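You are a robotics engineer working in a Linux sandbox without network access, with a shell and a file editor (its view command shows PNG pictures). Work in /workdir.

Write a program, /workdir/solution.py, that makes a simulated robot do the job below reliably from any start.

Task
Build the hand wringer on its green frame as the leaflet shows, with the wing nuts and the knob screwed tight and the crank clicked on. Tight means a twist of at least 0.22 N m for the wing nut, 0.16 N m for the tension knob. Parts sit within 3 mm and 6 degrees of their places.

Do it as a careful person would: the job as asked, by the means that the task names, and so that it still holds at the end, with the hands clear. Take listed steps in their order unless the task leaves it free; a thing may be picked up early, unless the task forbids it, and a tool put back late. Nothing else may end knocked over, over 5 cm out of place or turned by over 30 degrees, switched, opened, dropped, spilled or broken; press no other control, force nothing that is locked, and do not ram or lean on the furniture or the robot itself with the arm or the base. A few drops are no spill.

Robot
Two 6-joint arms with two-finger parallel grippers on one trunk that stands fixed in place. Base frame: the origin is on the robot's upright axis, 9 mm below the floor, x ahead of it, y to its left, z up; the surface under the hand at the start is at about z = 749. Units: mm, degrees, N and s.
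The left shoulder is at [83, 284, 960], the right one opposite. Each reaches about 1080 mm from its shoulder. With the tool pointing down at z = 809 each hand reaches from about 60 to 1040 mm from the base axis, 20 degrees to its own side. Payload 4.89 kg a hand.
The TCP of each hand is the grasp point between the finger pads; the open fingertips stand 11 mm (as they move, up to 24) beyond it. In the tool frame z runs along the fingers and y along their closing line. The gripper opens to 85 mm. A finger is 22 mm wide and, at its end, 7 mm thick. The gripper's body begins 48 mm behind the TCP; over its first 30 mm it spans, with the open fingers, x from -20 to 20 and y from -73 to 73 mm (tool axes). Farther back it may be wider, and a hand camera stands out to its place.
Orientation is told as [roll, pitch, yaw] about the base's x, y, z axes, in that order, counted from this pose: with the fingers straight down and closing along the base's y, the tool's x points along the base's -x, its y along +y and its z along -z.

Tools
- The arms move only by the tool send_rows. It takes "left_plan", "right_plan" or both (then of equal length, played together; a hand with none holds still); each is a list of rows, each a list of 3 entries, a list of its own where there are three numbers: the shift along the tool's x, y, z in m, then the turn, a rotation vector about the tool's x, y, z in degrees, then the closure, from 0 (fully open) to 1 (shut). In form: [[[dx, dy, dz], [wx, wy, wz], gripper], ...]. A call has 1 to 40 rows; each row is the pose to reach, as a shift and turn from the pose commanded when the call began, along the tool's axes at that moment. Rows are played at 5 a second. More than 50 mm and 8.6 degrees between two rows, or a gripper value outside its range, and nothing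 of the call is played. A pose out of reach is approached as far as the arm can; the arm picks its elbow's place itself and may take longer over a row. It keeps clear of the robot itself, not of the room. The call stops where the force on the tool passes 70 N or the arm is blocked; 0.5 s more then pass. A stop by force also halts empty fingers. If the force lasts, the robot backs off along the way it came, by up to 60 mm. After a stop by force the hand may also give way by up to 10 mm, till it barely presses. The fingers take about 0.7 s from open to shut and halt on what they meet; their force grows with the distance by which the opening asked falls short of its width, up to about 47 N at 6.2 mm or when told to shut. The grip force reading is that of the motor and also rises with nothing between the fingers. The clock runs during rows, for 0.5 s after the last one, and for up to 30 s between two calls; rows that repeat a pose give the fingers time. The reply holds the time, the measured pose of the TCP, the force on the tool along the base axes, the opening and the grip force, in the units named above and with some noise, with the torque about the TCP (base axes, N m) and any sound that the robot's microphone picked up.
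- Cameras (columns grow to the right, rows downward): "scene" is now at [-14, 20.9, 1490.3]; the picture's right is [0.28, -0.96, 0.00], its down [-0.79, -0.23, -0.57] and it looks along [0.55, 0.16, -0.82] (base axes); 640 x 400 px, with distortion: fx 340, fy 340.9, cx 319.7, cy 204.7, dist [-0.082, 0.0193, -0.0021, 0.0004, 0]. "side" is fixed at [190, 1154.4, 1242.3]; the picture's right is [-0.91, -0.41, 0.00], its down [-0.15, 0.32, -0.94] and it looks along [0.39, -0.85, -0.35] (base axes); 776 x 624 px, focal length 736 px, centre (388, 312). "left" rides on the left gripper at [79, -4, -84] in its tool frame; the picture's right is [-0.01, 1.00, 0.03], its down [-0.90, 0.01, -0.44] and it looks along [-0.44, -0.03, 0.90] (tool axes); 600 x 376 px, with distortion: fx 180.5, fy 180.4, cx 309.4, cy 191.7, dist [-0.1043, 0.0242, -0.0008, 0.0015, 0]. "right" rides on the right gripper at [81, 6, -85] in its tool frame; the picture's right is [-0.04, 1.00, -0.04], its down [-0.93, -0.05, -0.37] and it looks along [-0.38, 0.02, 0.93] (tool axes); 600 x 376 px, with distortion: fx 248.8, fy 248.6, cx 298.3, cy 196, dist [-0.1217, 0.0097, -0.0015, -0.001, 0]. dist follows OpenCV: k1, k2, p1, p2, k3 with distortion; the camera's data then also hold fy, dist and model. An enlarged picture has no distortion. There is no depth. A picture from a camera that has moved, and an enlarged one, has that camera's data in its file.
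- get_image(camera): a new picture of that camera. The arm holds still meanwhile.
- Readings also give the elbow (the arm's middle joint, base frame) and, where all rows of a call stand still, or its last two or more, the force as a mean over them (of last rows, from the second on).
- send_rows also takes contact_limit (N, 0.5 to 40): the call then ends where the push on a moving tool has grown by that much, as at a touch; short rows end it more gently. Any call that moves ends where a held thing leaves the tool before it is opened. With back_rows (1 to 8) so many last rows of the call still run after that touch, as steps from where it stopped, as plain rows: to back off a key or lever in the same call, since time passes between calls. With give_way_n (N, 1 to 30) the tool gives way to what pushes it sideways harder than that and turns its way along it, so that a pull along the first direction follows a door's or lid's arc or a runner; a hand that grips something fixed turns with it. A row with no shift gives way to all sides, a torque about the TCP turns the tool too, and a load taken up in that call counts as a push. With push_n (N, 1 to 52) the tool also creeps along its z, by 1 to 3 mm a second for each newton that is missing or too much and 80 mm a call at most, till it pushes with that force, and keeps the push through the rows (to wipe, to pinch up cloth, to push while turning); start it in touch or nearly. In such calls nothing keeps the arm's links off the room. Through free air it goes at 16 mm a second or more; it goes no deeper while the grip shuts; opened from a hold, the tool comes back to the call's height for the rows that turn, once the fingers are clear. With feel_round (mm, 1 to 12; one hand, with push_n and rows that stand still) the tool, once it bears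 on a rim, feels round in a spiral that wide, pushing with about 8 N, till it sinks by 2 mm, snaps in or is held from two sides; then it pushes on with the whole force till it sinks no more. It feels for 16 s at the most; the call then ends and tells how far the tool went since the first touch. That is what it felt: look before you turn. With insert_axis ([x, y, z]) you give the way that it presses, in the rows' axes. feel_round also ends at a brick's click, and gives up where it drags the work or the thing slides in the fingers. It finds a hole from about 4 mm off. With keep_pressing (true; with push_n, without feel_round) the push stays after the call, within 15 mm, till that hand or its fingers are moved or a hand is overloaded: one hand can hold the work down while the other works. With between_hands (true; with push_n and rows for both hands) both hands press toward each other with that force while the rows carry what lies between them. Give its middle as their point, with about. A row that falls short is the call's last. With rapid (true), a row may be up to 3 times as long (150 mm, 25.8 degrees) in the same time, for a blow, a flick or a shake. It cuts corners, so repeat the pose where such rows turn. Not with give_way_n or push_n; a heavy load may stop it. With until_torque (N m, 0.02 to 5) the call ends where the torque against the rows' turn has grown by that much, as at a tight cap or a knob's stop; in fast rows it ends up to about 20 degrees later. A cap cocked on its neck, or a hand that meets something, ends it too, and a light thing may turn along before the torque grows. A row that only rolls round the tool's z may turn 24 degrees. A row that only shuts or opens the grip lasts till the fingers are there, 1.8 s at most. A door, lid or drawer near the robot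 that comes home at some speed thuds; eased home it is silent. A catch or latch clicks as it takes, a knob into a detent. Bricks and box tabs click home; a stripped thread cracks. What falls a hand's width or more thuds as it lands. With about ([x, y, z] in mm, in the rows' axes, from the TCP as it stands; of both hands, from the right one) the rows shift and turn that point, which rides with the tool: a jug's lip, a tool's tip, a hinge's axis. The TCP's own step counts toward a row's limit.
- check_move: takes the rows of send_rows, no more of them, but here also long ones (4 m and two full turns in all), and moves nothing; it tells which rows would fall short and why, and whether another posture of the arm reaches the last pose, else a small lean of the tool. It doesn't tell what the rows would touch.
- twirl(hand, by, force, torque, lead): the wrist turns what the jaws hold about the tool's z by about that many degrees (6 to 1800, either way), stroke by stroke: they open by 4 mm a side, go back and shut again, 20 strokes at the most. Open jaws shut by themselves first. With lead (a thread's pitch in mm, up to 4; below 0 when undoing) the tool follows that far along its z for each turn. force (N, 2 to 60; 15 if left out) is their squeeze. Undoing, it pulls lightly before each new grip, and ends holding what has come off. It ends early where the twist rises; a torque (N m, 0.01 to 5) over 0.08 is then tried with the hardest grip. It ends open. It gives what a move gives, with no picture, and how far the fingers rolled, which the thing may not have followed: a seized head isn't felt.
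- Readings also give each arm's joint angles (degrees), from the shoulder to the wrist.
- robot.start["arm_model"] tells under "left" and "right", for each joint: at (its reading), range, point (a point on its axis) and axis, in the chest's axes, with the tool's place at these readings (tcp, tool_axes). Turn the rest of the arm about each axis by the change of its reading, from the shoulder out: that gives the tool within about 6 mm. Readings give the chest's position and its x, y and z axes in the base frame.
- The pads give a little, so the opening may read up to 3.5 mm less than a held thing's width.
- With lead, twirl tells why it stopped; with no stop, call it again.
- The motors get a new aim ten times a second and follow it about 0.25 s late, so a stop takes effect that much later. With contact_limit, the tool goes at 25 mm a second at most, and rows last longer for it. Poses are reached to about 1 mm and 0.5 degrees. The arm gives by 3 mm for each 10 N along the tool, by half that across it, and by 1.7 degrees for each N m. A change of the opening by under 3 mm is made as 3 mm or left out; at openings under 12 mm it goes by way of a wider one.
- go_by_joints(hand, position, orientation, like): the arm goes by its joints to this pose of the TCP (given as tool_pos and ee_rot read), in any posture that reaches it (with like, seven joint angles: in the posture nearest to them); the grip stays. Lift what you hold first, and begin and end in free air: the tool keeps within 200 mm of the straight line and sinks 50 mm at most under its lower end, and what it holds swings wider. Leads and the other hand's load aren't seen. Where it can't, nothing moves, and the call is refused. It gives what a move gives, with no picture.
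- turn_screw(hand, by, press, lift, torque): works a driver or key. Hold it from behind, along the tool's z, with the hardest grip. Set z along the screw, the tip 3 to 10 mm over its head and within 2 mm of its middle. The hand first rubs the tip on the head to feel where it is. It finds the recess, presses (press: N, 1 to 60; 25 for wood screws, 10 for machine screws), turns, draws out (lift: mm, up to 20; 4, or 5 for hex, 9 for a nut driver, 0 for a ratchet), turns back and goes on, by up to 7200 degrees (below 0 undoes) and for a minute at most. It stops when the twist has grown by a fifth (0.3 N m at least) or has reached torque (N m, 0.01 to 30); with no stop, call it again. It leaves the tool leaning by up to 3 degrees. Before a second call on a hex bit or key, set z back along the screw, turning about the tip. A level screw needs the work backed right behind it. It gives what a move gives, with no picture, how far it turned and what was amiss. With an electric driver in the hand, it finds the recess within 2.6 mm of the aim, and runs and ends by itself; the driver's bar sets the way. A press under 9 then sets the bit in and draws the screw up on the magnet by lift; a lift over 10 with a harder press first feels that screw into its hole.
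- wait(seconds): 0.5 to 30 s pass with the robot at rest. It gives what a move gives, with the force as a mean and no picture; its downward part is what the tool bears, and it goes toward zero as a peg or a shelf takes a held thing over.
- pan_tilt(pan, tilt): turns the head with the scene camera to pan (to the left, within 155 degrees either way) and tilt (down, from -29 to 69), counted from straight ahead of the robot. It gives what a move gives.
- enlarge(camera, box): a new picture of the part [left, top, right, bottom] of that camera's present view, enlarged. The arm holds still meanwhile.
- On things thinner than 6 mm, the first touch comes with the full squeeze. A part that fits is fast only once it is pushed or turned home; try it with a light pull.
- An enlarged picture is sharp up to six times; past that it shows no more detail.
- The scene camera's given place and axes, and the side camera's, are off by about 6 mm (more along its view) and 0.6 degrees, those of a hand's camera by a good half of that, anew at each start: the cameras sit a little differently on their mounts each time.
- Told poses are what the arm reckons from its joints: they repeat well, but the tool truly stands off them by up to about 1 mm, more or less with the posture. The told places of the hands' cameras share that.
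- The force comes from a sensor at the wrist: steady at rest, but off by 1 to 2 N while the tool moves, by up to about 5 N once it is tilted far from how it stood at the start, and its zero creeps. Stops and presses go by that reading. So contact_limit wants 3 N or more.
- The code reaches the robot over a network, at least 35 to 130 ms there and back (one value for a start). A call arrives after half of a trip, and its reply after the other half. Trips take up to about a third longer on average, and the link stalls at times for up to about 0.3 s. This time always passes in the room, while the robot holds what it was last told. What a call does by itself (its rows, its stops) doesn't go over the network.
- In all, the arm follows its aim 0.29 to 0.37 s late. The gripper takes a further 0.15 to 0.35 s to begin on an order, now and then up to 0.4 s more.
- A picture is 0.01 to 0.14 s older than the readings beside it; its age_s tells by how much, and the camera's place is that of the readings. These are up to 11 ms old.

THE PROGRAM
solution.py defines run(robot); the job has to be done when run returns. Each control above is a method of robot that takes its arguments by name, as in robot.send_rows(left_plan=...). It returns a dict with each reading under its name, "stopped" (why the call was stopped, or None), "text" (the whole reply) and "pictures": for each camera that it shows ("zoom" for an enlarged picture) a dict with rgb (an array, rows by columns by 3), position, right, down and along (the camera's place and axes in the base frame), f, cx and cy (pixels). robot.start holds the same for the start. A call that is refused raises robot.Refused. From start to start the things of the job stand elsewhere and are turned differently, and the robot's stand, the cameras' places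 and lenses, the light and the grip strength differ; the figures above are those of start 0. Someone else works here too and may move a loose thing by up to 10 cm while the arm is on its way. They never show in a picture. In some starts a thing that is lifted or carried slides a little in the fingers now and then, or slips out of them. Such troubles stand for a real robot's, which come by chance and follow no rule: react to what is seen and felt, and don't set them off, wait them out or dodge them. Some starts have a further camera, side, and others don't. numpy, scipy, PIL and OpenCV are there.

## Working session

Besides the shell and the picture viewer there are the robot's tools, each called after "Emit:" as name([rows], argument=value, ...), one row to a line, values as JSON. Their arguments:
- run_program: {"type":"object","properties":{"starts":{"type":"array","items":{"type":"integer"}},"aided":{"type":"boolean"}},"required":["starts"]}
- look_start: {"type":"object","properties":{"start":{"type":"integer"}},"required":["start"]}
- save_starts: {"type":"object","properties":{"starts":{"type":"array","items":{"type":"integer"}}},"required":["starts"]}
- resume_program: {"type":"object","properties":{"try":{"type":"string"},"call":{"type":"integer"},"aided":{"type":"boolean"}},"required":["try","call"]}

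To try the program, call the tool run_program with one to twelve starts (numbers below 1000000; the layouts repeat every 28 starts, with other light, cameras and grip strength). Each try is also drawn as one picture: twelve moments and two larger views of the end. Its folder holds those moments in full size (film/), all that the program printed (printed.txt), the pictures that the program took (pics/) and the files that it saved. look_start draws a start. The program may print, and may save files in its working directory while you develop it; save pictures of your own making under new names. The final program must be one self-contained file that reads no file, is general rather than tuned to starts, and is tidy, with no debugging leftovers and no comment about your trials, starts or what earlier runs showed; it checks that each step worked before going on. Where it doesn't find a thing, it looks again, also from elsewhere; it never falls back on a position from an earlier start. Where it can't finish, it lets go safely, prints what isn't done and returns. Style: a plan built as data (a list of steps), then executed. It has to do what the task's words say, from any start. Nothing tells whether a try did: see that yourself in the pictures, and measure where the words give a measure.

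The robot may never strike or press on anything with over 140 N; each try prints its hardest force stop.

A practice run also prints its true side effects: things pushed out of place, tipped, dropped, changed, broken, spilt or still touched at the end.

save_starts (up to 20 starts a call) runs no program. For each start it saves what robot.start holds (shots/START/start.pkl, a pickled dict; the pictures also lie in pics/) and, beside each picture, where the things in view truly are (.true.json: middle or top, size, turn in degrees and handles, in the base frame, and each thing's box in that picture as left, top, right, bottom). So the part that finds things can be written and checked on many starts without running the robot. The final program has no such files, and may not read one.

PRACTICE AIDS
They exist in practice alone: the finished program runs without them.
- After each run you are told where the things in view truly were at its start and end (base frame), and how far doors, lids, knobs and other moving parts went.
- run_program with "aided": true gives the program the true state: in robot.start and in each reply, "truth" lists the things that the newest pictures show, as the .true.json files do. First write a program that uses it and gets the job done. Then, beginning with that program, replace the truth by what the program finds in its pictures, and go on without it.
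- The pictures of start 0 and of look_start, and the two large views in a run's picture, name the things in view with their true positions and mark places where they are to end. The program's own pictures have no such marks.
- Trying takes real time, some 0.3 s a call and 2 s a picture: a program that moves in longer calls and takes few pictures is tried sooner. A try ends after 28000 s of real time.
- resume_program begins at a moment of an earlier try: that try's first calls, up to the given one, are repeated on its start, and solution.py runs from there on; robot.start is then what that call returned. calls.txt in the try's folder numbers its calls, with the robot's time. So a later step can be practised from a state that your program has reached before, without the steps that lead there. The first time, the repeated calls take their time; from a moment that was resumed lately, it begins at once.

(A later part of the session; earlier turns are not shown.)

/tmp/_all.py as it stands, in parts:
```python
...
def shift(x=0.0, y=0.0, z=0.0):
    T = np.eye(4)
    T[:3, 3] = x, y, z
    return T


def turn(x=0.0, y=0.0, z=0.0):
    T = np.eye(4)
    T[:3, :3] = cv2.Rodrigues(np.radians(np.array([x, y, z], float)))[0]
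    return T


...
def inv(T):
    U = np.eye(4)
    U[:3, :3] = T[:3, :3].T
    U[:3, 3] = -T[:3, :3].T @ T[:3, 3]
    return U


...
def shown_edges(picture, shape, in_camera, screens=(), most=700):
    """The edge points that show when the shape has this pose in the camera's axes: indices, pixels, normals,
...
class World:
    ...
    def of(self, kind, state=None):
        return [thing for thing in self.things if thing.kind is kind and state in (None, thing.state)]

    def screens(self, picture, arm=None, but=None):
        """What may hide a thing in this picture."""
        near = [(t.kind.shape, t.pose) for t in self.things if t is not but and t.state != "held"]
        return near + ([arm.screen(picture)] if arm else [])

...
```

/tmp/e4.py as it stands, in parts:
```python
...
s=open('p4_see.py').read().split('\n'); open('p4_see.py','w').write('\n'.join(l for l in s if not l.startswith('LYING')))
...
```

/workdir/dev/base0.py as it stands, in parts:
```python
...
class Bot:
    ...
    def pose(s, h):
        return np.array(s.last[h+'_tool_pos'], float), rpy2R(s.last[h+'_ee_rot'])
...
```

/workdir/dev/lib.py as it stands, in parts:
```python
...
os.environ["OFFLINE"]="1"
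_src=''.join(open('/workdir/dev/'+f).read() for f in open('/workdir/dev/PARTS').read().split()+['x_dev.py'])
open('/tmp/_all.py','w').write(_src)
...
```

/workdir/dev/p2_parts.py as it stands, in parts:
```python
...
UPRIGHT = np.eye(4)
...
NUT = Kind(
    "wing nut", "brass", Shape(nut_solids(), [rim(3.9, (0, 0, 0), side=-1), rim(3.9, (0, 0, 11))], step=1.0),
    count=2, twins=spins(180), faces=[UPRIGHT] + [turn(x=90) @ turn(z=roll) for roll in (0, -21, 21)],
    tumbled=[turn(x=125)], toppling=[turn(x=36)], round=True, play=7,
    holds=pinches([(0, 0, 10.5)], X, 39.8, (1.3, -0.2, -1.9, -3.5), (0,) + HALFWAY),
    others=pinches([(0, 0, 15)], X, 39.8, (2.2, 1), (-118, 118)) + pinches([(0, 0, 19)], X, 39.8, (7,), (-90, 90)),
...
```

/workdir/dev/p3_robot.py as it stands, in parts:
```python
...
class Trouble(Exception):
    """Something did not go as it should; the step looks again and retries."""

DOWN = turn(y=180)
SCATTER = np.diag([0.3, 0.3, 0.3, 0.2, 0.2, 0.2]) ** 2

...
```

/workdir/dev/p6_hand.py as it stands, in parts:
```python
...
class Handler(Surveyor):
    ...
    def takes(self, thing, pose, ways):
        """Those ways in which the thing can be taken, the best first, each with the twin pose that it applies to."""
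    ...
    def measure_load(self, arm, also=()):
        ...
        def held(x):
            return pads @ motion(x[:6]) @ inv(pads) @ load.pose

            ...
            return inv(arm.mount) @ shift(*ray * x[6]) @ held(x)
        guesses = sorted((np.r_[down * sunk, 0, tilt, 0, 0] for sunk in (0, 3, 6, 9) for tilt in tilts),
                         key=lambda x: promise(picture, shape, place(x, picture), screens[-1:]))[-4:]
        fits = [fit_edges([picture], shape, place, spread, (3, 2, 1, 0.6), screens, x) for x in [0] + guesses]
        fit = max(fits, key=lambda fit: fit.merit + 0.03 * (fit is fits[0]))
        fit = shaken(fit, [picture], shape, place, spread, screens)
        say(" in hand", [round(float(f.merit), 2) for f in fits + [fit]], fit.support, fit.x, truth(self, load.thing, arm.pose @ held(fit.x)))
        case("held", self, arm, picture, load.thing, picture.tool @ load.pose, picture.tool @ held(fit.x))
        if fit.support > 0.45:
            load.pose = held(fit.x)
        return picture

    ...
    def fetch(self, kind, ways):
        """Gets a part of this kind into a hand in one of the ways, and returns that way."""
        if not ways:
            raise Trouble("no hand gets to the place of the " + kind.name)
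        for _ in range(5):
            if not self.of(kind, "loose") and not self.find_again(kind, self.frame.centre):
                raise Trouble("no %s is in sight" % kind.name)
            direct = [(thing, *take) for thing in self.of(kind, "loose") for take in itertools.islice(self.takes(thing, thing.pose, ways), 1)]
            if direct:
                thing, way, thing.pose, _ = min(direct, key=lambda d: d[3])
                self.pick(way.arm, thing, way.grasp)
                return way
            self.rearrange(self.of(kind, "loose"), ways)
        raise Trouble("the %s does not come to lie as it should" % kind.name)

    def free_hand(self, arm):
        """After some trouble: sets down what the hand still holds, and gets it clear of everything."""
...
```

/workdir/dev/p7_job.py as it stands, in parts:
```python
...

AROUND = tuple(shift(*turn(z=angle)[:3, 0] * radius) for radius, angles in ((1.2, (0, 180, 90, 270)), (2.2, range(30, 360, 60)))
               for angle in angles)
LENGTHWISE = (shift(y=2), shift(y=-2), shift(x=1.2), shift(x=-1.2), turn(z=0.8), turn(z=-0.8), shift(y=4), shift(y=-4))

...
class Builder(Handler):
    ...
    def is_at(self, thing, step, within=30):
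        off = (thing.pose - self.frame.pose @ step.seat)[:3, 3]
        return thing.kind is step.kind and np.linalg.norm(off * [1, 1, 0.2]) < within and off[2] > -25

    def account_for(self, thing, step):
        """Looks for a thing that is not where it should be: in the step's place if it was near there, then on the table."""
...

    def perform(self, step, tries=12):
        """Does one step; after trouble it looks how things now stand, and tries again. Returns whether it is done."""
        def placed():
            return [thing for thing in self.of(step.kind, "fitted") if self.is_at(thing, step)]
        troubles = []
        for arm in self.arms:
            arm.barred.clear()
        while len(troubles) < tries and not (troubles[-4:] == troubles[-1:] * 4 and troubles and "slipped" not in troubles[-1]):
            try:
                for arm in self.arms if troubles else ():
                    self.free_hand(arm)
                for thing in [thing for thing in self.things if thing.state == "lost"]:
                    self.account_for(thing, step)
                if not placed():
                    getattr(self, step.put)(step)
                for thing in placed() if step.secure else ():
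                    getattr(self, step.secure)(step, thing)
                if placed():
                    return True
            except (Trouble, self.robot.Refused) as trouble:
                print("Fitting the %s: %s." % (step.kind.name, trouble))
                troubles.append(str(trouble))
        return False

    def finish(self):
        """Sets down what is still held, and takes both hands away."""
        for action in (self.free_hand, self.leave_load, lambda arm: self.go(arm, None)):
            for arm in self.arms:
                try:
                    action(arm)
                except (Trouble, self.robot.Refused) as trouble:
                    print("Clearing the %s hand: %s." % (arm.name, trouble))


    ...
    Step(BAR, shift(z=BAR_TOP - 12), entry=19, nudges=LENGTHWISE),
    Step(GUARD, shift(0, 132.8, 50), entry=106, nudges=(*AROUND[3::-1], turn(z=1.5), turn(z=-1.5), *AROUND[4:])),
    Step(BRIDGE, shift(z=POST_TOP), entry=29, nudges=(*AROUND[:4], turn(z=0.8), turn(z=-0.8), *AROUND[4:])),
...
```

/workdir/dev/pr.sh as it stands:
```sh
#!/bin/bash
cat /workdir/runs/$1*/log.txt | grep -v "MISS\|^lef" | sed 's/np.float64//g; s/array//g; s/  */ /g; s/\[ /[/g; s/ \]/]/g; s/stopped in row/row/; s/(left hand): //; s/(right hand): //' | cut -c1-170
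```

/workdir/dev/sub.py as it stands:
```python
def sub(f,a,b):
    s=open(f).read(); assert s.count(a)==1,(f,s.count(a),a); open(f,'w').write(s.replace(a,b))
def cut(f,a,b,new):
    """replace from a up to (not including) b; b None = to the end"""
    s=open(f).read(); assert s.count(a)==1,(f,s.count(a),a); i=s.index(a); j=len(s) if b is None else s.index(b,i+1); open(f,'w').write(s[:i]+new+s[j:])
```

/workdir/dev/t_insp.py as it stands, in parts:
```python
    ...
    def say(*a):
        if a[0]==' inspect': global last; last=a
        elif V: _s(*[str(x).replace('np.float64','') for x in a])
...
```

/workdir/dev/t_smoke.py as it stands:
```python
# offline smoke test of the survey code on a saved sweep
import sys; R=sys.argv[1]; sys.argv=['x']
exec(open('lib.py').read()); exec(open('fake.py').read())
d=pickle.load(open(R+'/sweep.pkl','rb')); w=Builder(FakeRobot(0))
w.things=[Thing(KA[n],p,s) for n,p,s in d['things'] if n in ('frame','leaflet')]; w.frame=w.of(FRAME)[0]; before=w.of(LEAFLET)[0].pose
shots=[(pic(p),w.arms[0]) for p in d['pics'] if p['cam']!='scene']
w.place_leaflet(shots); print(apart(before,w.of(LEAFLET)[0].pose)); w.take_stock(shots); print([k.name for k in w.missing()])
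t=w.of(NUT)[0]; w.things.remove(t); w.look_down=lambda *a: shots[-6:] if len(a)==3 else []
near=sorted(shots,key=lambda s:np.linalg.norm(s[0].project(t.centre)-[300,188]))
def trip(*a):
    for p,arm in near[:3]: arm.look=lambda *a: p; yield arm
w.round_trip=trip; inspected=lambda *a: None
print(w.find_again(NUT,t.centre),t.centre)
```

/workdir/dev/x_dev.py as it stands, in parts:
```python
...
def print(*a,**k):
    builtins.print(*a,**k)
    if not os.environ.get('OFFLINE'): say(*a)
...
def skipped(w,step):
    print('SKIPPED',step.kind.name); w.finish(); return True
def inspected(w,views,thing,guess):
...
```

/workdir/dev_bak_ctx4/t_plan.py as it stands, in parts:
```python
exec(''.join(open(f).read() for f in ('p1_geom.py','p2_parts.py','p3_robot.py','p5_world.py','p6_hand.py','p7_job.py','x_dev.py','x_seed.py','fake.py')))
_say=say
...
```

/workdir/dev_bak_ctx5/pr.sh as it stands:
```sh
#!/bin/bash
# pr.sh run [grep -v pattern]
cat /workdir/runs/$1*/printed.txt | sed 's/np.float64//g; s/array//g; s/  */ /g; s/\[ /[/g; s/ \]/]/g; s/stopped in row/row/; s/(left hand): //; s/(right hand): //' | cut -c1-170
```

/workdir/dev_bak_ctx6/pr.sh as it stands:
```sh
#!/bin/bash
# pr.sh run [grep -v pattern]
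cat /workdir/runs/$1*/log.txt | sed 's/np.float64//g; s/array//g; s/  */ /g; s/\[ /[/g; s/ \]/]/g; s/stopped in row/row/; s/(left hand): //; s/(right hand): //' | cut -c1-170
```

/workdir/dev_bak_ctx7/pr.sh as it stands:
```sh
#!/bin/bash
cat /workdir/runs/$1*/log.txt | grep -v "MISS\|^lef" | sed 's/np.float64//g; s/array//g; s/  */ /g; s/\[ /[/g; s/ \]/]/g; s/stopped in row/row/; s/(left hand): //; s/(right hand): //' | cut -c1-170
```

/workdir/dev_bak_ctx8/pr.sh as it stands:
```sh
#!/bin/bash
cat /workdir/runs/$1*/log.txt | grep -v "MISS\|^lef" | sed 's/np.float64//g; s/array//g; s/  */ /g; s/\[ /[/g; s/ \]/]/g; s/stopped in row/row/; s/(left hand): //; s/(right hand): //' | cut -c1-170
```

View /tmp/a.jpg

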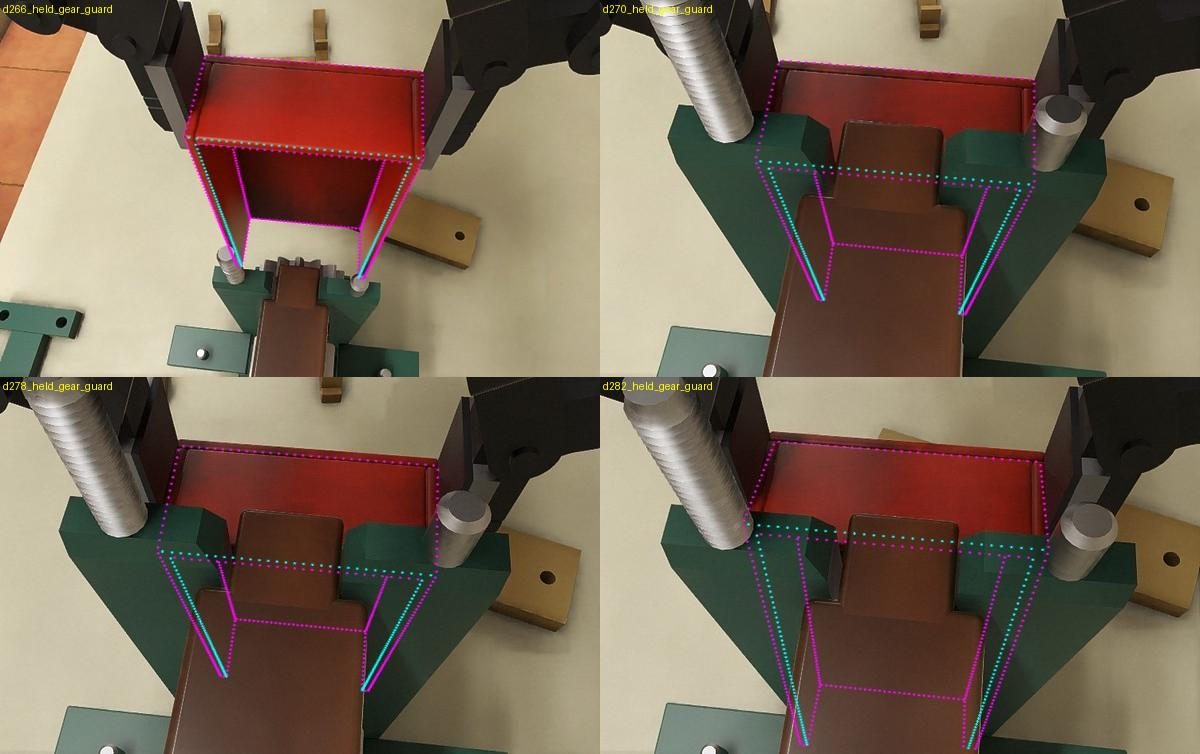

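```bash
cd /workdir/dev && cp -r /workdir/dev /workdir/dev_bak_ctx10 && PYTHONPATH=. python3 - <<'E'
from sub import *
sub('p6_hand.py','''        if fit.support > 0.45:
            load.pose = held(fit.x)''','''        shown, whole = (len(shown_edges(picture, shape, inv(arm.mount) @ load.pose, some)[0]) for some in (screens, screens[-1:]))
        if shown <= 0.6 * whole: say("  hidden", shown, whole)      # dev
        if fit.support > 0.45 and shown > 0.6 * whole:
            load.pose = held(fit.x)''')
sub('p6_hand.py','''            direct = [(thing, *take) for thing in self.of(kind, "loose") for take in itertools.islice(self.takes(thing, thing.pose, ways), 1)]
''','''            steady = [thing for thing in self.of(kind, "loose") if kind is not NUT or abs(thing.pose[2, 0]) < 0.2]
            direct = [(thing, *take) for thing in steady for take in itertools.islice(self.takes(thing, thing.pose, ways), 1)]
''')
cut('p7_job.py','AROUND = tuple(','LENGTHWISE = ','''AROUND = tuple(shift(*turn(z=angle)[:3, 0] * radius)
               for radius, angles in ((1.1, (0, 180, 90, 270)), (1.6, (45, 225, 135, 315)), (2.4, range(0, 360, 60))) for angle in angles)
''')
sub('p7_job.py','nudges=(*AROUND[3::-1], turn(z=1.5), turn(z=-1.5), *AROUND[4:])','nudges=(UPRIGHT, *AROUND[:8], turn(z=1.5), turn(z=-1.5), *AROUND[8:])')
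sub('p7_job.py','''        while len(troubles) < tries and not (troubles[-4:] == troubles[-1:] * 4 and troubles and "slipped" not in troubles[-1]):
''','''        while len(troubles) < tries:
''')
sub('p7_job.py','''            except (Trouble, self.robot.Refused) as trouble:
                print("Fitting the %s: %s." % (step.kind.name, trouble))
                troubles.append(str(trouble))
''','''            except Exception as trouble:
                print("Fitting the %s: %s." % (step.kind.name, trouble))
                if not isinstance(trouble, Trouble): say("BUG", __import__("traceback").format_exc())      # dev
                troubles.append(str(trouble))
''')
sub('x_dev.py',"print('SKIPPED',step.kind.name); w.finish(); return True","print('SKIPPED',step.kind.name); return False")
E
(time python3 t_insp.py "" ../runs/034_* ../runs/035_*) 2>&1 | tail -40 | cut -c1-170
```

```text
221 386 wing nut False 0.44 0.24 [-0.2 -0.4  0.9] TRUE[-85.9 601.9 219.9] 
221 392 wing nut False 0.53 0.27 [-0.1  1.   0.2] TRUE[-11.5 453.3 216.6] 
221 399 wing nut False 0.34 0.33 [0.1 0.8 0.6] TRUE[-176.3  439.9  211.1] CHANGED
221 405 wing nut False 0.46 0.32 [-0.1  1.  -0. ] TRUE[ -9.8 453.1 213.3] CHANGED
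221 426 wing nut False 0.24 0.33 [-0.   1.  -0.1] TRUE[ -79.5 -259.8  211.2] 
221 434 wing nut False 0.26 0.32 [ 0.   0.8 -0.6] TRUE[  46.7 -282.3  210.8] 
221 442 wing nut False 0.25 0.35 [ 0. -0.  1.] TRUE[  61.6 -348.3  211.5] 
221 449 wing nut False 0.27 0.32 [0.1 1.  0. ] TRUE[  46.1 -241.5  214.1] 
221 456 wing nut False 0.26 0.31 [-0.   0.8 -0.6] TRUE[ -52.6 -366.6  212.8] CHANGED
221 478 wing nut False 0.27 0.34 [-0.1  1.  -0. ] TRUE[ -58.8 -323.6  212. ] CHANGED
221 491 wing nut False 0.27 0.32 [0.1 1.  0. ] TRUE[  45.9 -241.7  214.2] 
221 499 wing nut False 0.28 0.36 [-0.5  0.9 -0.2] TRUE[ -63.2 -368.7  211.9] 
221 506 wing nut False 0.29 0.34 [ 0.   1.  -0.2] TRUE[ -78.5 -259.4  212.5] 
221 512 wing nut False 0.39 0.26 [0. 1. 0.] TRUE[113.7 463.  217.2] 
221 518 wing nut False 0.47 0.25 [ 0.   0.8 -0.6] TRUE[ 98.4 481.5 211.8] CHANGED
221 524 wing nut False 0.53 0.27 [-0.2  1.   0.1] TRUE[-10.6 453.4 217.2] 
221 531 wing nut False 0.25 0.29 [-0.2  1.  -0. ] TRUE[-179.   426.   213.8] 
221 552 wing nut False 0.24 0.34 [-0.2  1.   0. ] TRUE[  49.  -308.5  205.6] CHANGED
221 560 wing nut False 0.22 0.36 [ 0.2 -0.   1. ] TRUE[  60.9 -349.2  207.6] 
221 567 wing nut False 0.28 0.33 [0. 1. 0.] TRUE[ -57.4 -297.5  214.7] 
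221 598 wing nut False 0.18 0.37 [ 0.3 -0.2  1. ] TRUE[ -61.1 -367.8  206.2] 
221 612 wing nut False 0.25 0.34 [ 0.   1.  -0.2] TRUE[ -78.7 -259.3  212.7] 
221 618 wing nut False 0.45 0.28 [-0.   0.8 -0.6] TRUE[114.7 460.6 213.2] CHANGED
221 625 wing nut False 0.36 0.27 [-0.1  0.8 -0.6] TRUE[ 93.8 481.  212.9] 
221 633 wing nut False 0.36 0.35 [ 0.1  0.8 -0.6] TRUE[-146.4  660.3  211.4] CHANGED
221 683 wing nut False 0.35 0.31 [ 0.2  1.  -0. ] TRUE[-175.   423.4  212.5] CHANGED
221 789 wing nut False 0.26 0.31 [ 0.3  0.9 -0. ] TRUE[  33.1 -290.1  215.3] 
221 796 wing nut False 0.38 0.33 [-0.  1. -0.] TRUE[-175.1  422.4  212.7] 
221 811 wing nut False 0.24 0.37 [-0.2  0.8 -0.6] TRUE[ -60.4 -365.1  214.6] 
233 184 coil spring True 0.79 0.64 [ 0. -0.  1.] TRUE[0.5 0.4 1.6] 
233 238 pressure bar True 0.88 0.85 [-0.  0.  1.] TRUE[-0.3  0.9  1.1] 
233 300 gear guard True 0.87 0.85 [ 0. -0.  1.] TRUE[0.1 0.1 0.4] CHANGED
233 323 gear guard True 0.89 0.86 [ 0. -0.  1.] TRUE[-0.2  0.1  0.2] CHANGED
233 447 gear guard True 0.86 0.8 [-0. -0. -1.] TRUE[ 0.5 -0.2  0.2] 
233 522 top bridge True 0.88 0.82 [0. 0. 1.] TRUE[-0.6 -0.2  0.1] 
233 786 feed board True 0.95 0.82 [-0. -0.  1.] TRUE[0.3 0.2 0.7] 

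real	8m45.527s
user	9m39.917s
sys	0m0.972s
```

```bash
cd /workdir/dev && PYTHONPATH=. python3 - <<'E'
from sub import *
sub('p3_robot.py','''DOWN = turn(y=180)
''','''class Missing(Trouble):
    """A part is nowhere to be seen."""


DOWN = turn(y=180)
''')
sub('p6_hand.py','raise Trouble("no %s is in sight"','raise Missing("no %s is in sight"')
cut('p7_job.py','    def perform(self','    def finish(self','''    def perform(self, step):
        """Does one step; after trouble it looks how things now stand, and tries again. Returns whether it is done."""
        def placed():
            return [thing for thing in self.of(step.kind, "fitted") if self.is_at(thing, step)]
        troubles = []
        for arm in self.arms:
            arm.barred.clear()
        while len(troubles) < 14 and sum(isinstance(trouble, Missing) for trouble in troubles) < 2:
            try:
                for arm in self.arms if troubles else ():
                    self.free_hand(arm)
                for thing in [thing for thing in self.things if thing.state == "lost"]:
                    self.account_for(thing, step)
                if not placed():
                    getattr(self, step.put)(step)
                for thing in placed() if step.secure else ():
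                    getattr(self, step.secure)(step, thing)
                if placed():
                    return True
                raise Trouble("it is not in its place")
            except Exception as trouble:
                print("Fitting the %s: %s." % (step.kind.name, trouble))
                if not isinstance(trouble, Trouble): say("BUG", __import__("traceback").format_exc())      # dev
                troubles.append(trouble)
        return False

''')
E
./build.sh $(cat PARTS) x_dev.py && (python3 t_smoke.py ../runs/031_start204 2>&1 | tail -8 | cut -c1-200) ; python3 t_plan.py ../runs/035_start22[01]/state_cal.pkl 2>&1 | tail -5 | cut -c1-200
```

```text
leaflet [(np.float64(0.73), array([ 786.94, -198.56,   -1.49]))]
(np.float64(0.3456567117205729), np.float64(0.1256892342186404))
[]
 sightings wing nut [(np.float64(0.67), [445.0, 346.0]), (np.float64(0.14), [778.0, 618.0]), (np.float64(0.14), [778.0, 618.0]), (np.float64(0.14), [779.0, 618.0]), (np.float64(0.12), [661.0, 541.0])]
  best pose [(48, np.float64(0.86), np.float64(0.63), [0.3, 1.0, -0.0]), (54, np.float64(0.81), np.float64(0.65), [-0.0, 1.0, -0.0]), (54, np.float64(0.81), np.float64(0.65), [-0.0, 1.0, -0.0]), (59, 
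 inspect wing nut 0.86 0.65 [445.83 345.76 757.2 ] [-0.19  0.98  0.  ] 
True [444.93 345.77 757.58]
035_start220 [] drip:l0 pale:l0@74 pale:r0@74 grey:l1 white:l1 dark:l0@14 dark:r1@12 coil:l0 coil:r2 press:r0 gear:l0 top:l0 wing:l5 Tl0 (DRAWl22,3.2,25) wing:l5 Tl0 tensi:r2 Tl0 feed:l0/22 feed:r0/22
035_start221 [] drip:l0 pale:l5@16 pale:r1@78 grey:l1 white:l1 dark:l0@14 dark:r1@12 coil:l0 coil:l1 press:l0 gear:l0 top:l0 wing:r4 Tl0 (DRAWr24,3.5,0) wing:l4 Tl0 tensi:l2 Tl0 feed:r0/22 feed:l2/22 
```

Emit:
run_program(starts=[230,231,234,235,245,247,248,249], aided=true)

```text
start 230: the program ran to its end; ended at 1243 s after 576 calls; force stops 0; side effects: none; picture: runs/037_start230/film.png
truly, at the start (base frame, mm): drip pan middle [477.0, 152.0, 756.0], turned 106.0 degrees; pale bearing block middle [366.0, 74.0, 756.0], turned 138.0 degrees; dark bearing block middle [633.0, 22.0, 762.0], turned 115.0 degrees; coil spring middle [315.0, 549.0, 759.0], turned 44.0 degrees; feed board middle [483.0, -82.0, 751.0], turned 4.0 degrees; pale bearing block middle [450.0, 340.0, 756.0], turned 7.0 degrees; dark bearing block middle [413.0, 29.0, 762.0], turned 153.0 degrees; coil spring middle [663.0, -27.0, 759.0], turned 43.0 degrees; feed board middle [531.0, 448.0, 751.0], turned -17.0 degrees; grey roller middle [518.0, 581.0, 775.0], turned 111.0 degrees; white roller middle [480.0, 652.0, 775.0], turned 111.0 degrees; pressure bar middle [621.0, -225.0, 751.0], turned 59.0 degrees; top bridge middle [329.0, 250.0, 755.0], turned -93.0 degrees; gear guard middle [346.0, 417.0, 799.0], turned -141.0 degrees; wing nut middle [444.0, -233.0, 754.0], turned -19.0 degrees; wing nut middle [325.0, -31.0, 754.0], turned 39.0 degrees
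truly, at the end (base frame, mm): drip pan middle [552.0, 225.0, 764.0], turned 96.0 degrees; pale bearing block middle [542.0, 330.0, 814.0], turned 96.0 degrees; dark bearing block middle [562.0, 121.0, 889.0], turned 96.0 degrees; coil spring middle [541.0, 330.0, 909.0], turned 5.0 degrees; feed board middle [613.0, 231.0, 831.0], turned -84.0 degrees; pale bearing block middle [562.0, 121.0, 814.0], turned 96.0 degrees; dark bearing block middle [542.0, 330.0, 889.0], turned -84.0 degrees; coil spring middle [562.0, 121.0, 909.0], turned 34.0 degrees; feed board middle [492.0, 219.0, 831.0], turned -84.0 degrees; grey roller middle [553.0, 224.0, 826.0], turned 6.0 degrees; white roller middle [552.0, 234.0, 872.0], turned 6.0 degrees; pressure bar middle [552.0, 226.0, 929.0], turned 95.0 degrees; top bridge middle [552.0, 224.0, 953.0], turned 96.0 degrees; gear guard middle [539.0, 358.0, 849.0], turned -84.0 degrees; wing nut middle [588.0, 123.0, 966.0], turned 86.0 degrees; wing nut middle [516.0, 327.0, 966.0], turned 123.0 degrees
Fitting the wing nut: the wing nut has to be taken in another way.
The wringer is built.

start 231: the program ran to its end; ended at 1471 s after 690 calls; force stops 0; side effects: none; picture: runs/037_start231/film.png
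truly, at the start (base frame, mm): drip pan middle [608.0, 129.0, 755.0], turned -94.0 degrees; pale bearing block middle [791.0, -33.0, 756.0], turned 98.0 degrees; dark bearing block middle [519.0, 475.0, 761.0], turned -43.0 degrees; coil spring middle [653.0, 243.0, 758.0], turned -65.0 degrees; feed board middle [738.0, 345.0, 750.0], turned -167.0 degrees; pale bearing block middle [506.0, -105.0, 756.0], turned -171.0 degrees; dark bearing block middle [741.0, -40.0, 761.0], turned -162.0 degrees; coil spring middle [617.0, 3.0, 758.0], turned 33.0 degrees; feed board middle [530.0, 196.0, 750.0], turned -87.0 degrees; grey roller middle [742.0, 471.0, 775.0], turned 68.0 degrees; white roller middle [762.0, 549.0, 775.0], turned 68.0 degrees; pressure bar middle [707.0, -206.0, 750.0], turned 168.0 degrees; top bridge middle [689.0, -333.0, 754.0], turned -12.0 degrees; gear guard middle [527.0, 379.0, 798.0], turned 111.0 degrees; wing nut middle [669.0, 131.0, 753.0], turned 47.0 degrees; wing nut middle [463.0, -333.0, 753.0], turned -149.0 degrees
truly, at the end (base frame, mm): drip pan middle [735.0, 120.0, 763.0], turned 86.0 degrees; pale bearing block middle [726.0, 15.0, 814.0], turned 86.0 degrees; dark bearing block middle [726.0, 15.0, 889.0], turned -94.0 degrees; coil spring middle [727.0, 16.0, 909.0], turned -39.0 degrees; feed board middle [674.0, 124.0, 830.0], turned 86.0 degrees; pale bearing block middle [742.0, 225.0, 814.0], turned -94.0 degrees; dark bearing block middle [742.0, 225.0, 889.0], turned 86.0 degrees; coil spring middle [742.0, 224.0, 909.0], turned 14.0 degrees; feed board middle [794.0, 114.0, 830.0], turned -94.0 degrees; grey roller middle [735.0, 118.0, 826.0], turned -4.0 degrees; white roller middle [736.0, 127.0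, 872.0], turned -4.0 degrees; pressure bar middle [735.0, 119.0, 929.0], turned 86.0 degrees; top bridge middle [735.0, 119.0, 952.0], turned 86.0 degrees; gear guard middle [745.0, 252.0, 848.0], turned -95.0 degrees; wing nut middle [752.0, 13.0, 965.0], turned 82.0 degrees; wing nut middle [716.0, 226.0, 965.0], turned -12.0 degrees
Fitting the grey roller: the grey roller slipped from the fingers.
Fitting the feed board: the feed board slipped from the fingers.
The wringer is built.

start 234: the program ran to its end; ended at 1322 s after 628 calls; force stops 0; side effects: none; picture: runs/037_start234/film.png
truly, at the start (base frame, mm): drip pan middle [593.0, 278.0, 752.0], turned -86.0 degrees; pale bearing block middle [460.0, -10.0, 752.0], turned 86.0 degrees; dark bearing block middle [618.0, 487.0, 758.0], turned -45.0 degrees; coil spring middle [546.0, 146.0, 755.0], turned -111.0 degrees; feed board middle [675.0, -89.0, 747.0], turned 8.0 degrees; pale bearing block middle [765.0, -181.0, 752.0], turned -119.0 degrees; dark bearing block middle [506.0, 590.0, 758.0], turned 155.0 degrees; coil spring middle [495.0, 73.0, 755.0], turned -86.0 degrees; feed board middle [657.0, -282.0, 747.0], turned -174.0 degrees; grey roller middle [764.0, 624.0, 772.0], turned 102.0 degrees; white roller middle [738.0, 701.0, 772.0], turned 102.0 degrees; pressure bar middle [767.0, 447.0, 747.0], turned -20.0 degrees; top bridge middle [483.0, 230.0, 751.0], turned -92.0 degrees; gear guard middle [496.0, 382.0, 795.0], turned -81.0 degrees; wing nut middle [653.0, 51.0, 750.0], turned 163.0 degrees; wing nut middle [467.0, -248.0, 750.0], turned -148.0 degrees
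truly, at the end (base frame, mm): drip pan middle [708.0, 257.0, 760.0], turned 86.0 degrees; pale bearing block middle [715.0, 362.0, 810.0], turned 86.0 degrees; dark bearing block middle [716.0, 362.0, 885.0], turned -94.0 degrees; coil spring middle [715.0, 361.0, 905.0], turned -100.0 degrees; feed board middle [769.0, 252.0, 827.0], turned 86.0 degrees; pale bearing block middle [700.0, 152.0, 810.0], turned -94.0 degrees; dark bearing block middle [701.0, 152.0, 885.0], turned 86.0 degrees; coil spring middle [700.0, 152.0, 905.0], turned -75.0 degrees; feed board middle [647.0, 260.0, 827.0], turned -94.0 degrees; grey roller middle [708.0, 255.0, 822.0], turned -4.0 degrees; white roller middle [709.0, 265.0, 868.0], turned -4.0 degrees; pressure bar middle [708.0, 257.0, 925.0], turned 86.0 degrees; top bridge middle [708.0, 256.0, 949.0], turned 86.0 degrees; gear guard middle [717.0, 388.0, 845.0], turned -94.0 degrees; wing nut middle [726.0, 150.0, 962.0], turned -101.0 degrees; wing nut middle [689.0, 363.0, 962.0], turned -68.0 degrees
Fitting the pressure bar: the fingers did not close on the pressure bar.
Fitting the pressure bar: the pressure bar slipped from the fingers.
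The wringer is built.

start 235: the program ran to its end; ended at 1436 s after 677 calls; force stops 0; side effects: none; picture: runs/037_start235/film.png
truly, at the start (base frame, mm): drip pan middle [479.0, 221.0, 756.0], turned 97.0 degrees; pale bearing block middle [479.0, -209.0, 756.0], turned -58.0 degrees; dark bearing block middle [495.0, 352.0, 762.0], turned 132.0 degrees; coil spring middle [685.0, 180.0, 759.0], turned -8.0 degrees; feed board middle [595.0, -114.0, 751.0], turned 7.0 degrees; pale bearing block middle [391.0, 77.0, 756.0], turned -42.0 degrees; dark bearing block middle [478.0, 34.0, 762.0], turned 115.0 degrees; coil spring middle [471.0, -307.0, 759.0], turned 14.0 degrees; feed board middle [619.0, -193.0, 751.0], turned 5.0 degrees; grey roller middle [559.0, 596.0, 776.0], turned 79.0 degrees; white roller middle [562.0, 677.0, 776.0], turned 78.0 degrees; pressure bar middle [623.0, 443.0, 751.0], turned -171.0 degrees; top bridge middle [364.0, 245.0, 755.0], turned -86.0 degrees; gear guard middle [448.0, 459.0, 799.0], turned -159.0 degrees; wing nut middle [357.0, 424.0, 754.0], turned -106.0 degrees; wing nut middle [545.0, 188.0, 753.0], turned 115.0 degrees
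truly, at the end (base frame, mm): drip pan middle [598.0, 227.0, 764.0], turned -88.0 degrees; pale bearing block middle [602.0, 123.0, 814.0], turned -88.0 degrees; dark bearing block middle [602.0, 123.0, 890.0], turned 92.0 degrees; coil spring middle [602.0, 123.0, 910.0], turned 113.0 degrees; feed board middle [659.0, 229.0, 831.0], turned -88.0 degrees; pale bearing block middle [594.0, 333.0, 814.0], turned -88.0 degrees; dark bearing block middle [595.0, 333.0, 890.0], turned 92.0 degrees; coil spring middle [595.0, 333.0, 910.0], turned 76.0 degrees; feed board middle [538.0, 225.0, 831.0], turned 92.0 degrees; grey roller middle [599.0, 226.0, 827.0], turned 2.0 degrees; white roller middle [599.0, 235.0, 872.0], turned 2.0 degrees; pressure bar middle [598.0, 228.0, 930.0], turned 92.0 degrees; top bridge middle [598.0, 227.0, 953.0], turned -88.0 degrees; gear guard middle [593.0, 360.0, 849.0], turned -88.0 degrees; wing nut middle [568.0, 331.0, 966.0], turned -63.0 degrees; wing nut middle [628.0, 123.0, 966.0], turned -94.0 degrees
Fitting the wing nut: the wing nut has to be taken in another way.
The wringer is built.

start 245: the program ran to its end; ended at 2198 s after 915 calls; force stops 0; side effects: none; picture: runs/037_start245/film.png
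truly, at the start (base frame, mm): drip pan middle [560.0, 274.0, 759.0], turned -105.0 degrees; pale bearing block middle [534.0, 117.0, 760.0], turned -154.0 degrees; dark bearing block middle [628.0, 249.0, 765.0], turned 5.0 degrees; coil spring middle [593.0, -7.0, 762.0], turned -60.0 degrees; feed board middle [697.0, -157.0, 754.0], turned -7.0 degrees; pale bearing block middle [486.0, 42.0, 760.0], turned 52.0 degrees; dark bearing block middle [535.0, 466.0, 765.0], turned -154.0 degrees; coil spring middle [780.0, 282.0, 762.0], turned 122.0 degrees; feed board middle [602.0, -271.0, 754.0], turned -19.0 degrees; grey roller middle [642.0, 593.0, 779.0], turned 71.0 degrees; white roller middle [660.0, 672.0, 779.0], turned 71.0 degrees; pressure bar middle [728.0, 479.0, 754.0], turned -11.0 degrees; top bridge middle [470.0, 278.0, 758.0], turned -97.0 degrees; gear guard middle [596.0, 406.0, 802.0], turned 115.0 degrees; wing nut middle [608.0, 50.0, 757.0], turned 145.0 degrees; wing nut middle [775.0, 204.0, 757.0], turned 157.0 degrees
truly, at the end (base frame, mm): drip pan middle [699.0, 243.0, 767.0], turned -94.0 degrees; pale bearing block middle [691.0, 138.0, 818.0], turned -94.0 degrees; dark bearing block middle [692.0, 137.0, 893.0], turned 86.0 degrees; coil spring middle [706.0, 348.0, 913.0], turned -34.0 degrees; feed board middle [697.0, -157.0, 754.0], turned -7.0 degrees; pale bearing block middle [706.0, 347.0, 818.0], turned 86.0 degrees; dark bearing block middle [707.0, 348.0, 893.0], turned -94.0 degrees; coil spring middle [691.0, 137.0, 913.0], turned -4.0 degrees; feed board middle [602.0, -271.0, 754.0], turned -19.0 degrees; grey roller middle [698.0, 239.0, 830.0], turned -4.0 degrees; white roller middle [700.0, 249.0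, 876.0], turned -4.0 degrees; pressure bar middle [699.0, 243.0, 933.0], turned 86.0 degrees; top bridge middle [700.0, 243.0, 956.0], turned -94.0 degrees; gear guard middle [708.0, 375.0, 852.0], turned -94.0 degrees; wing nut middle [681.0, 349.0, 969.0], turned -67.0 degrees; wing nut middle [1100.0, 420.0, 757.0], turned 150.0 degrees
Fitting the drip pan: the fingers did not close on the drip pan.
Fitting the wing nut: the fingers did not close on the wing nut.
Fitting the wing nut: stopped in row 1 (right hand): the held thing left the tool; the commanded pose is now the measured one.
Fitting the wing nut: stopped in row 1 (right hand): the held thing left the tool; the commanded pose is now the measured one.
Fitting the wing nut: stopped in row 1 (right hand): the held thing left the tool; the commanded pose is now the measured one.
Fitting the wing nut: stopped in row 1 (right hand): the held thing left the tool; the commanded pose is now the measured one.
Fitting the wing nut: the wing nut does not come to lie as it should.
Fitting the wing nut: no wing nut is in sight.
Fitting the wing nut: no wing nut is in sight.
SKIPPED wing nut
Not fitted: wing nut, tension knob, feed board, feed board, crank.

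start 247: the program ran to its end; ended at 1375 s after 628 calls; force stops 0; side effects: none; picture: runs/037_start247/film.png
truly, at the start (base frame, mm): drip pan middle [348.0, 233.0, 747.0], turned -87.0 degrees; pale bearing block middle [333.0, -63.0, 748.0], turned -7.0 degrees; dark bearing block middle [349.0, 46.0, 753.0], turned -16.0 degrees; coil spring middle [552.0, 6.0, 750.0], turned 62.0 degrees; feed board middle [571.0, 455.0, 742.0], turned 164.0 degrees; pale bearing block middle [469.0, 388.0, 748.0], turned 129.0 degrees; dark bearing block middle [530.0, -92.0, 753.0], turned 168.0 degrees; coil spring middle [403.0, 312.0, 750.0], turned 156.0 degrees; feed board middle [417.0, -285.0, 742.0], turned -90.0 degrees; grey roller middle [501.0, 589.0, 767.0], turned 86.0 degrees; white roller middle [496.0, 670.0, 767.0], turned 86.0 degrees; pressure bar middle [477.0, -162.0, 742.0], turned -8.0 degrees; top bridge middle [262.0, 172.0, 746.0], turned -85.0 degrees; gear guard middle [284.0, 532.0, 790.0], turned -40.0 degrees; wing nut middle [335.0, -355.0, 745.0], turned -9.0 degrees; wing nut middle [352.0, 424.0, 745.0], turned 144.0 degrees
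truly, at the end (base frame, mm): drip pan middle [490.0, 204.0, 755.0], turned 92.0 degrees; pale bearing block middle [493.0, 100.0, 806.0], turned 92.0 degrees; dark bearing block middle [485.0, 310.0, 882.0], turned 92.0 degrees; coil spring middle [485.0, 310.0, 901.0], turned 78.0 degrees; feed board middle [430.0, 202.0, 822.0], turned 92.0 degrees; pale bearing block middle [485.0, 310.0, 806.0], turned 92.0 degrees; dark bearing block middle [494.0, 100.0, 882.0], turned 92.0 degrees; coil spring middle [493.0, 100.0, 901.0], turned 141.0 degrees; feed board middle [549.0, 207.0, 822.0], turned -88.0 degrees; grey roller middle [490.0, 203.0, 818.0], turned 2.0 degrees; white roller middle [489.0, 213.0, 864.0], turned 2.0 degrees; pressure bar middle [490.0, 204.0, 921.0], turned 92.0 degrees; top bridge middle [490.0, 204.0, 944.0], turned 92.0 degrees; gear guard middle [484.0, 337.0, 840.0], turned -88.0 degrees; wing nut middle [519.0, 100.0, 957.0], turned -93.0 degrees; wing nut middle [459.0, 308.0, 957.0], turned 119.0 degrees
Fitting the pale bearing block: the fingers did not close on the pale bearing block.
The wringer is built.

start 248: the program ran to its end; ended at 1266 s after 585 calls; force stops 0; side effects: none; picture: runs/037_start248/film.png
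truly, at the start (base frame, mm): drip pan middle [395.0, 126.0, 742.0], turned -90.0 degrees; pale bearing block middle [589.0, -42.0, 742.0], turned 54.0 degrees; dark bearing block middle [328.0, -41.0, 748.0], turned -51.0 degrees; coil spring middle [284.0, -195.0, 745.0], turned 21.0 degrees; feed board middle [452.0, -249.0, 737.0], turned -165.0 degrees; pale bearing block middle [402.0, 383.0, 742.0], turned -112.0 degrees; dark bearing block middle [482.0, -21.0, 748.0], turned 12.0 degrees; coil spring middle [284.0, -357.0, 745.0], turned 168.0 degrees; feed board middle [454.0, 665.0, 737.0], turned 15.0 degrees; grey roller middle [577.0, 441.0, 762.0], turned 86.0 degrees; white roller middle [579.0, 521.0, 762.0], turned 86.0 degrees; pressure bar middle [501.0, -317.0, 737.0], turned -172.0 degrees; top bridge middle [305.0, 177.0, 741.0], turned -93.0 degrees; gear guard middle [466.0, 333.0, 785.0], turned 102.0 degrees; wing nut middle [616.0, 49.0, 740.0], turned 152.0 degrees; wing nut middle [383.0, 480.0, 740.0], turned 143.0 degrees
truly, at the end (base frame, mm): drip pan middle [515.0, 146.0, 750.0], turned 88.0 degrees; pale bearing block middle [510.0, 41.0, 800.0], turned -92.0 degrees; dark bearing block middle [518.0, 251.0, 876.0], turned -92.0 degrees; coil spring middle [518.0, 251.0, 896.0], turned 79.0 degrees; feed board middle [575.0, 144.0, 817.0], turned -92.0 degrees; pale bearing block middle [518.0, 251.0, 800.0], turned -92.0 degrees; dark bearing block middle [510.0, 41.0, 876.0], turned -92.0 degrees; coil spring middle [510.0, 42.0, 896.0], turned -179.0 degrees; feed board middle [454.0, 148.0, 817.0], turned -92.0 degrees; grey roller middle [515.0, 144.0, 813.0], turned -2.0 degrees; white roller middle [516.0, 154.0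, 858.0], turned -2.0 degrees; pressure bar middle [515.0, 146.0, 916.0], turned -92.0 degrees; top bridge middle [515.0, 146.0, 939.0], turned -92.0 degrees; gear guard middle [519.0, 278.0, 835.0], turned -92.0 degrees; wing nut middle [537.0, 40.0, 952.0], turned -96.0 degrees; wing nut middle [493.0, 251.0, 952.0], turned 112.0 degrees
The wringer is built.

start 249: the program ran to its end; ended at 1287 s after 578 calls; force stops 0; side effects: none; picture: runs/037_start249/film.png
truly, at the start (base frame, mm): drip pan middle [648.0, 217.0, 751.0], turned -90.0 degrees; pale bearing block middle [638.0, 413.0, 751.0], turned -124.0 degrees; dark bearing block middle [836.0, -21.0, 757.0], turned 74.0 degrees; coil spring middle [808.0, 257.0, 754.0], turned 5.0 degrees; feed board middle [795.0, -109.0, 746.0], turned 6.0 degrees; pale bearing block middle [857.0, 63.0, 751.0], turned -81.0 degrees; dark bearing block middle [509.0, 415.0, 757.0], turned -53.0 degrees; coil spring middle [596.0, -310.0, 754.0], turned 135.0 degrees; feed board middle [768.0, -288.0, 746.0], turned 144.0 degrees; grey roller middle [742.0, 597.0, 771.0], turned 98.0 degrees; white roller middle [721.0, 674.0, 771.0], turned 98.0 degrees; pressure bar middle [699.0, 512.0, 746.0], turned 11.0 degrees; top bridge middle [515.0, 253.0, 750.0], turned -90.0 degrees; gear guard middle [821.0, 407.0, 794.0], turned -113.0 degrees; wing nut middle [669.0, 81.0, 749.0], turned 52.0 degrees; wing nut middle [665.0, -168.0, 749.0], turned 121.0 degrees
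truly, at the end (base frame, mm): drip pan middle [739.0, 228.0, 759.0], turned 96.0 degrees; pale bearing block middle [727.0, 333.0, 809.0], turned -84.0 degrees; dark bearing block middle [749.0, 125.0, 885.0], turned 96.0 degrees; coil spring middle [748.0, 125.0, 904.0], turned -138.0 degrees; feed board middle [677.0, 222.0, 826.0], turned 96.0 degrees; pale bearing block middle [749.0, 124.0, 809.0], turned -84.0 degrees; dark bearing block middle [727.0, 333.0, 885.0], turned -84.0 degrees; coil spring middle [726.0, 334.0, 904.0], turned -160.0 degrees; feed board middle [798.0, 235.0, 826.0], turned 96.0 degrees; grey roller middle [738.0, 227.0, 822.0], turned 6.0 degrees; white roller middle [738.0, 236.0, 867.0], turned 6.0 degrees; pressure bar middle [739.0, 229.0, 924.0], turned -84.0 degrees; top bridge middle [738.0, 229.0, 948.0], turned -84.0 degrees; gear guard middle [725.0, 361.0, 844.0], turned -84.0 degrees; wing nut middle [775.0, 127.0, 961.0], turned -86.0 degrees; wing nut middle [701.0, 330.0, 961.0], turned 162.0 degrees
The wringer is built.
```

```bash
cd /workdir/dev; ./pr.sh 037_start245 | awk '/DONE wing nut/{f=1} f' | grep -v "best pose\|sightings" | head -70
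```

```text
DONE wing nut 429 858.2 888 80
draw out wing nut left 34.55 5.46 -80
 locate wing nut left 0.95 [-0.04 1.02 -0.34 0. -0.42 6.66]
 inspect wing nut 0.97 0.74 [787. 103.74 757.33] [0.34 0.94 -0.] TRUE[-1.5 -1. -0.3]
relay wing nut right 39.8 13.0 8.87 [594.82 22.81 757.45] [0. 1. 0.]
 locate wing nut right 0.93 [0.12 0.52 -0.22 0.25 0.69 1.29]
 grip False 35.1 39.8 [1.46 -1.25 1.96 0.36 -0.15 -0.23] [1.4 0.3 5.1]
Fitting the wing nut: the fingers did not close on the wing nut.
 inspect wing nut 0.97 0.75 [788.85 104.89 757.43] [0.33 0.94 -0.] TRUE[-1.4 -1.2 -0.4]
relay wing nut right 39.8 13.0 7.87 [594.82 22.81 757.45] [0. 1. 0.]
 locate wing nut right 0.92 [0.25 0.5 -0.46 0.21 0.6 1.46]
Fitting the wing nut: row 1 the held thing left the tool; the commanded pose is now the measured one.
relay wing nut right 39.8 13.0 7.87 [594.82 22.81 757.45] [0. 1. 0.]
 locate wing nut right 0.93 [-0.79 0.01 4.08 -0.91 -2.39 -0.29]
Fitting the wing nut: row 1 the held thing left the tool; the commanded pose is now the measured one.
relay wing nut right 39.8 13.0 7.87 [594.82 22.81 757.45] [0. 1. 0.]
 locate wing nut right 0.93 [-1.04 0.51 6.19 -1.32 -3.51 0.05]
Fitting the wing nut: row 1 the held thing left the tool; the commanded pose is now the measured one.
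relay wing nut right 39.8 13.0 7.87 [594.82 22.81 757.45] [0. 1. 0.]
 locate wing nut right 0.93 [-2.06 0.41 5.52 -2.44 -6.47 -0.43]
Fitting the wing nut: row 1 the held thing left the tool; the commanded pose is now the measured one.
draw out wing nut left 28.65 3.87 50
 locate wing nut left 0.9 [-2.77 1.17 3.73 0.3 0.83 -0.9]
 inspect wing nut 0.94 0.76 [880.37 199.18 757.6] [0.33 0.95 0.] TRUE[-4. -2.3 -0.6]
draw out wing nut left 24.87 2.49 50
 locate wing nut left 0.91 [-0.17 -0.22 -0.03 0.12 0.41 0.57]
 inspect wing nut 0.88 0.74 [954.81 282.75 756.53] [0. 0.82 -0.57] TRUE[-2.5 -2.3 -3.5]
draw out wing nut left 31.65 4.16 80
 locate wing nut left 0.84 [-0.71 -0.39 -0.34 -0.02 0.41 -0.19]
 inspect wing nut 0.94 0.79 [984.67 389.03 757.6] [0.33 0.94 0.] TRUE[-2.2 -2.9 -0.6]
draw out wing nut left 21.81 3.18 -80
 locate wing nut left 0.89 [0.23 0.11 0.01 -0.03 -0.08 0.27]
 inspect wing nut 0.96 0.8 [997.58 291.76 757.4] [0.33 0.94 0.] TRUE[-2.2 -2.8 -0.4]
draw out wing nut left 27.58 3.76 80
 locate wing nut left 0.86 [0.49 0.27 -0.19 0.11 0.32 0.16]
 inspect wing nut 0.93 0.79 [1023.45 401.6 757.4] [0.34 0.94 0.] TRUE[-3.9 -3. -0.4]
Fitting the wing nut: the wing nut does not come to lie as it should.
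draw out wing nut left 32.27 4.23 -80
 locate wing nut left 0.92 [0.57 0.37 -0.22 0.15 0.41 -0.24]
 inspect wing nut 0.93 0.78 [1030.46 306.03 757.46] [0.34 0.94 0.] TRUE[-2. -1.3 -0.5]
draw out wing nut left 32.65 5.27 80
 locate wing nut left 0.91 [0.46 0.23 0.07 -0.07 -0.2 -0.32]
 inspect wing nut 0.92 0.75 [1063.11 410.57 757.6] [0.33 0.94 -0.] TRUE[-2.6 -1.7 -0.6]
draw out wing nut left 23.69 4.37 -80
 locate wing nut left 0.92 [1.11 0.24 -0.02 -0.25 -0.69 -0.29]
 inspect wing nut 0.93 0.75 [1072.72 313.76 757.6] [0.33 0.94 0.] TRUE[-2.8 -2.4 -0.6]
draw out wing nut left 21.52 4.62 80
 locate wing nut left 0.72 [0.58 -0.15 -0.13 -0.42 -1.19 8.24]
 inspect wing nut 0.28 0.34 [688.83 557.82 754.56] [0.1 0.81 -0.58] TRUE[-4.4 -211.9 212.5]
 inspect wing nut 0.42 0.38 [739.01 18.45 758.] [-0.15 0.81 -0.57] TRUE[-58.6 332.5 209.5]
 inspect wing nut 0.26 0.34 [726.17 656.24 757.33] [-0. -0.13 0.99] TRUE[-45.8 -307.2 212.1]
 inspect wing nut 0.24 0.33 [707.64 624.09 758.54] [0.03 0.96 -0.28] TRUE[-23. -278.3 209.]
 inspect wing nut 0.27 0.34 [689.41 558.7 754.9] [0.11 0.81 -0.58] TRUE[-5.1 -212.7 212.3]
 inspect wing nut 0.39 0.33 [783.45 -149.35 753.54] [0.13 0.82 -0.56] TRUE[-99.7 501.5 213.8]
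 inspect wing nut 0.31 0.33 [707.49 619.25 756.54] [-0.06 0.82 -0.57] TRUE[-25. -271.4 210.1]
 inspect wing nut 0.45 0.29 [613.56 -140.32 753.78] [0.21 0.96 0.17] TRUE[67.2 490.2 216.1]
 inspect wing nut 0.45 0.36 [741.4 18.08 755.62] [0.21 0.98 0.] TRUE[-57.7 327.9 213.4]
 inspect wing nut 0.25 0.3 [658.74 628.22 750.92] [-0.27 0.96 -0.08] TRUE[25.9 -275.9 217.7]
 inspect wing nut 0.66 0.35 [759.29 36.62 759.17] [-0.27 0.9 0.34] TRUE[-75.3 309.7 210.6]
 inspect wing nut 0.24 0.31 [731.37 665.24 756.92] [0.17 0.81 -0.56] TRUE[-52.7 -314.3 210.8]
Fitting the wing nut: no wing nut is in sight.
 inspect wing nut 0.28 0.31 [690.65 559.76 755.67] [-0.46 0.89 0.] TRUE[-7. -214.1 213.3]
 inspect wing nut 0.38 0.33 [784.55 -159.16 753.97] [0.17 0.82 -0.55] TRUE[-102.9 510.3 213.7]
 inspect wing nut 0.45 0.3 [703.68 603.05 748.22] [0.31 0.76 -0.57] TRUE[-22.1 -251.3 220.9]
 inspect wing nut 0.43 0.32 [611.74 -140.92 757.12] [0.1 1. -0.02] TRUE[68.6 490.6 211.8]
 inspect wing nut 0.55 0.35 [740.53 19.18 756.78] [-0.1 0.99 -0.01] TRUE[-55.9 326.4 212.2]
 inspect wing nut 0.24 0.31 [731.11 665.04 757.16] [0.17 0.81 -0.57] TRUE[-52.5 -314.1 210.5]
 inspect wing nut 0.75 0.35 [759.09 41.44 757.53] [0.36 0.93 0.] TRUE[-81.3 311.1 211.5]
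Fitting the wing nut: no wing nut is in sight.
SKIPPED wing nut
```

```bash
cd /workdir/runs/037_start245 && ls | awk -F_ '/^d4[4-9]/' | head -30; sed -n '450,490p' calls.txt | tr '\n' ';' | cut -c1-1500
```

```text
d448_inspect_wing_nut.jpg
d451_locate_wing_nut.jpg
d472_inspect_wing_nut.jpg
d475_locate_wing_nut.jpg
d485_locate_wing_nut.jpg
d495_locate_wing_nut.jpg
450 924.3 s send_rows;451 924.4 s enlarge;452 925.8 s send_rows;453 928.3 s send_rows;454 930.6 s send_rows;455 931.5 s send_rows;456 932.9 s send_rows;457 934.7 s send_rows;458 936.6 s send_rows;459 938.1 s send_rows;460 939.7 s send_rows;461 947.0 s send_rows;462 952.6 s send_rows;463 952.7 s enlarge;464 955.3 s send_rows;465 955.4 s get_image;466 959.7 s send_rows;467 959.8 s enlarge;468 965.1 s send_rows;469 965.2 s enlarge;470 971.9 s send_rows;471 975.1 s send_rows;472 975.2 s enlarge;473 986.0 s send_rows;474 993.4 s send_rows;475 993.5 s enlarge;476 994.9 s send_rows;477 997.4 s send_rows;478 999.5 s send_rows;479 1000.4 s send_rows;480 1003.0 s send_rows;481 1004.5 s send_rows;482 1006.0 s send_rows;483 1008.8 s send_rows;484 1012.3 s send_rows;485 1012.4 s enlarge;486 1013.8 s send_rows;487 1016.3 s send_rows;488 1018.4 s send_rows;489 1019.3 s send_rows;490 1021.8 s send_rows;
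```

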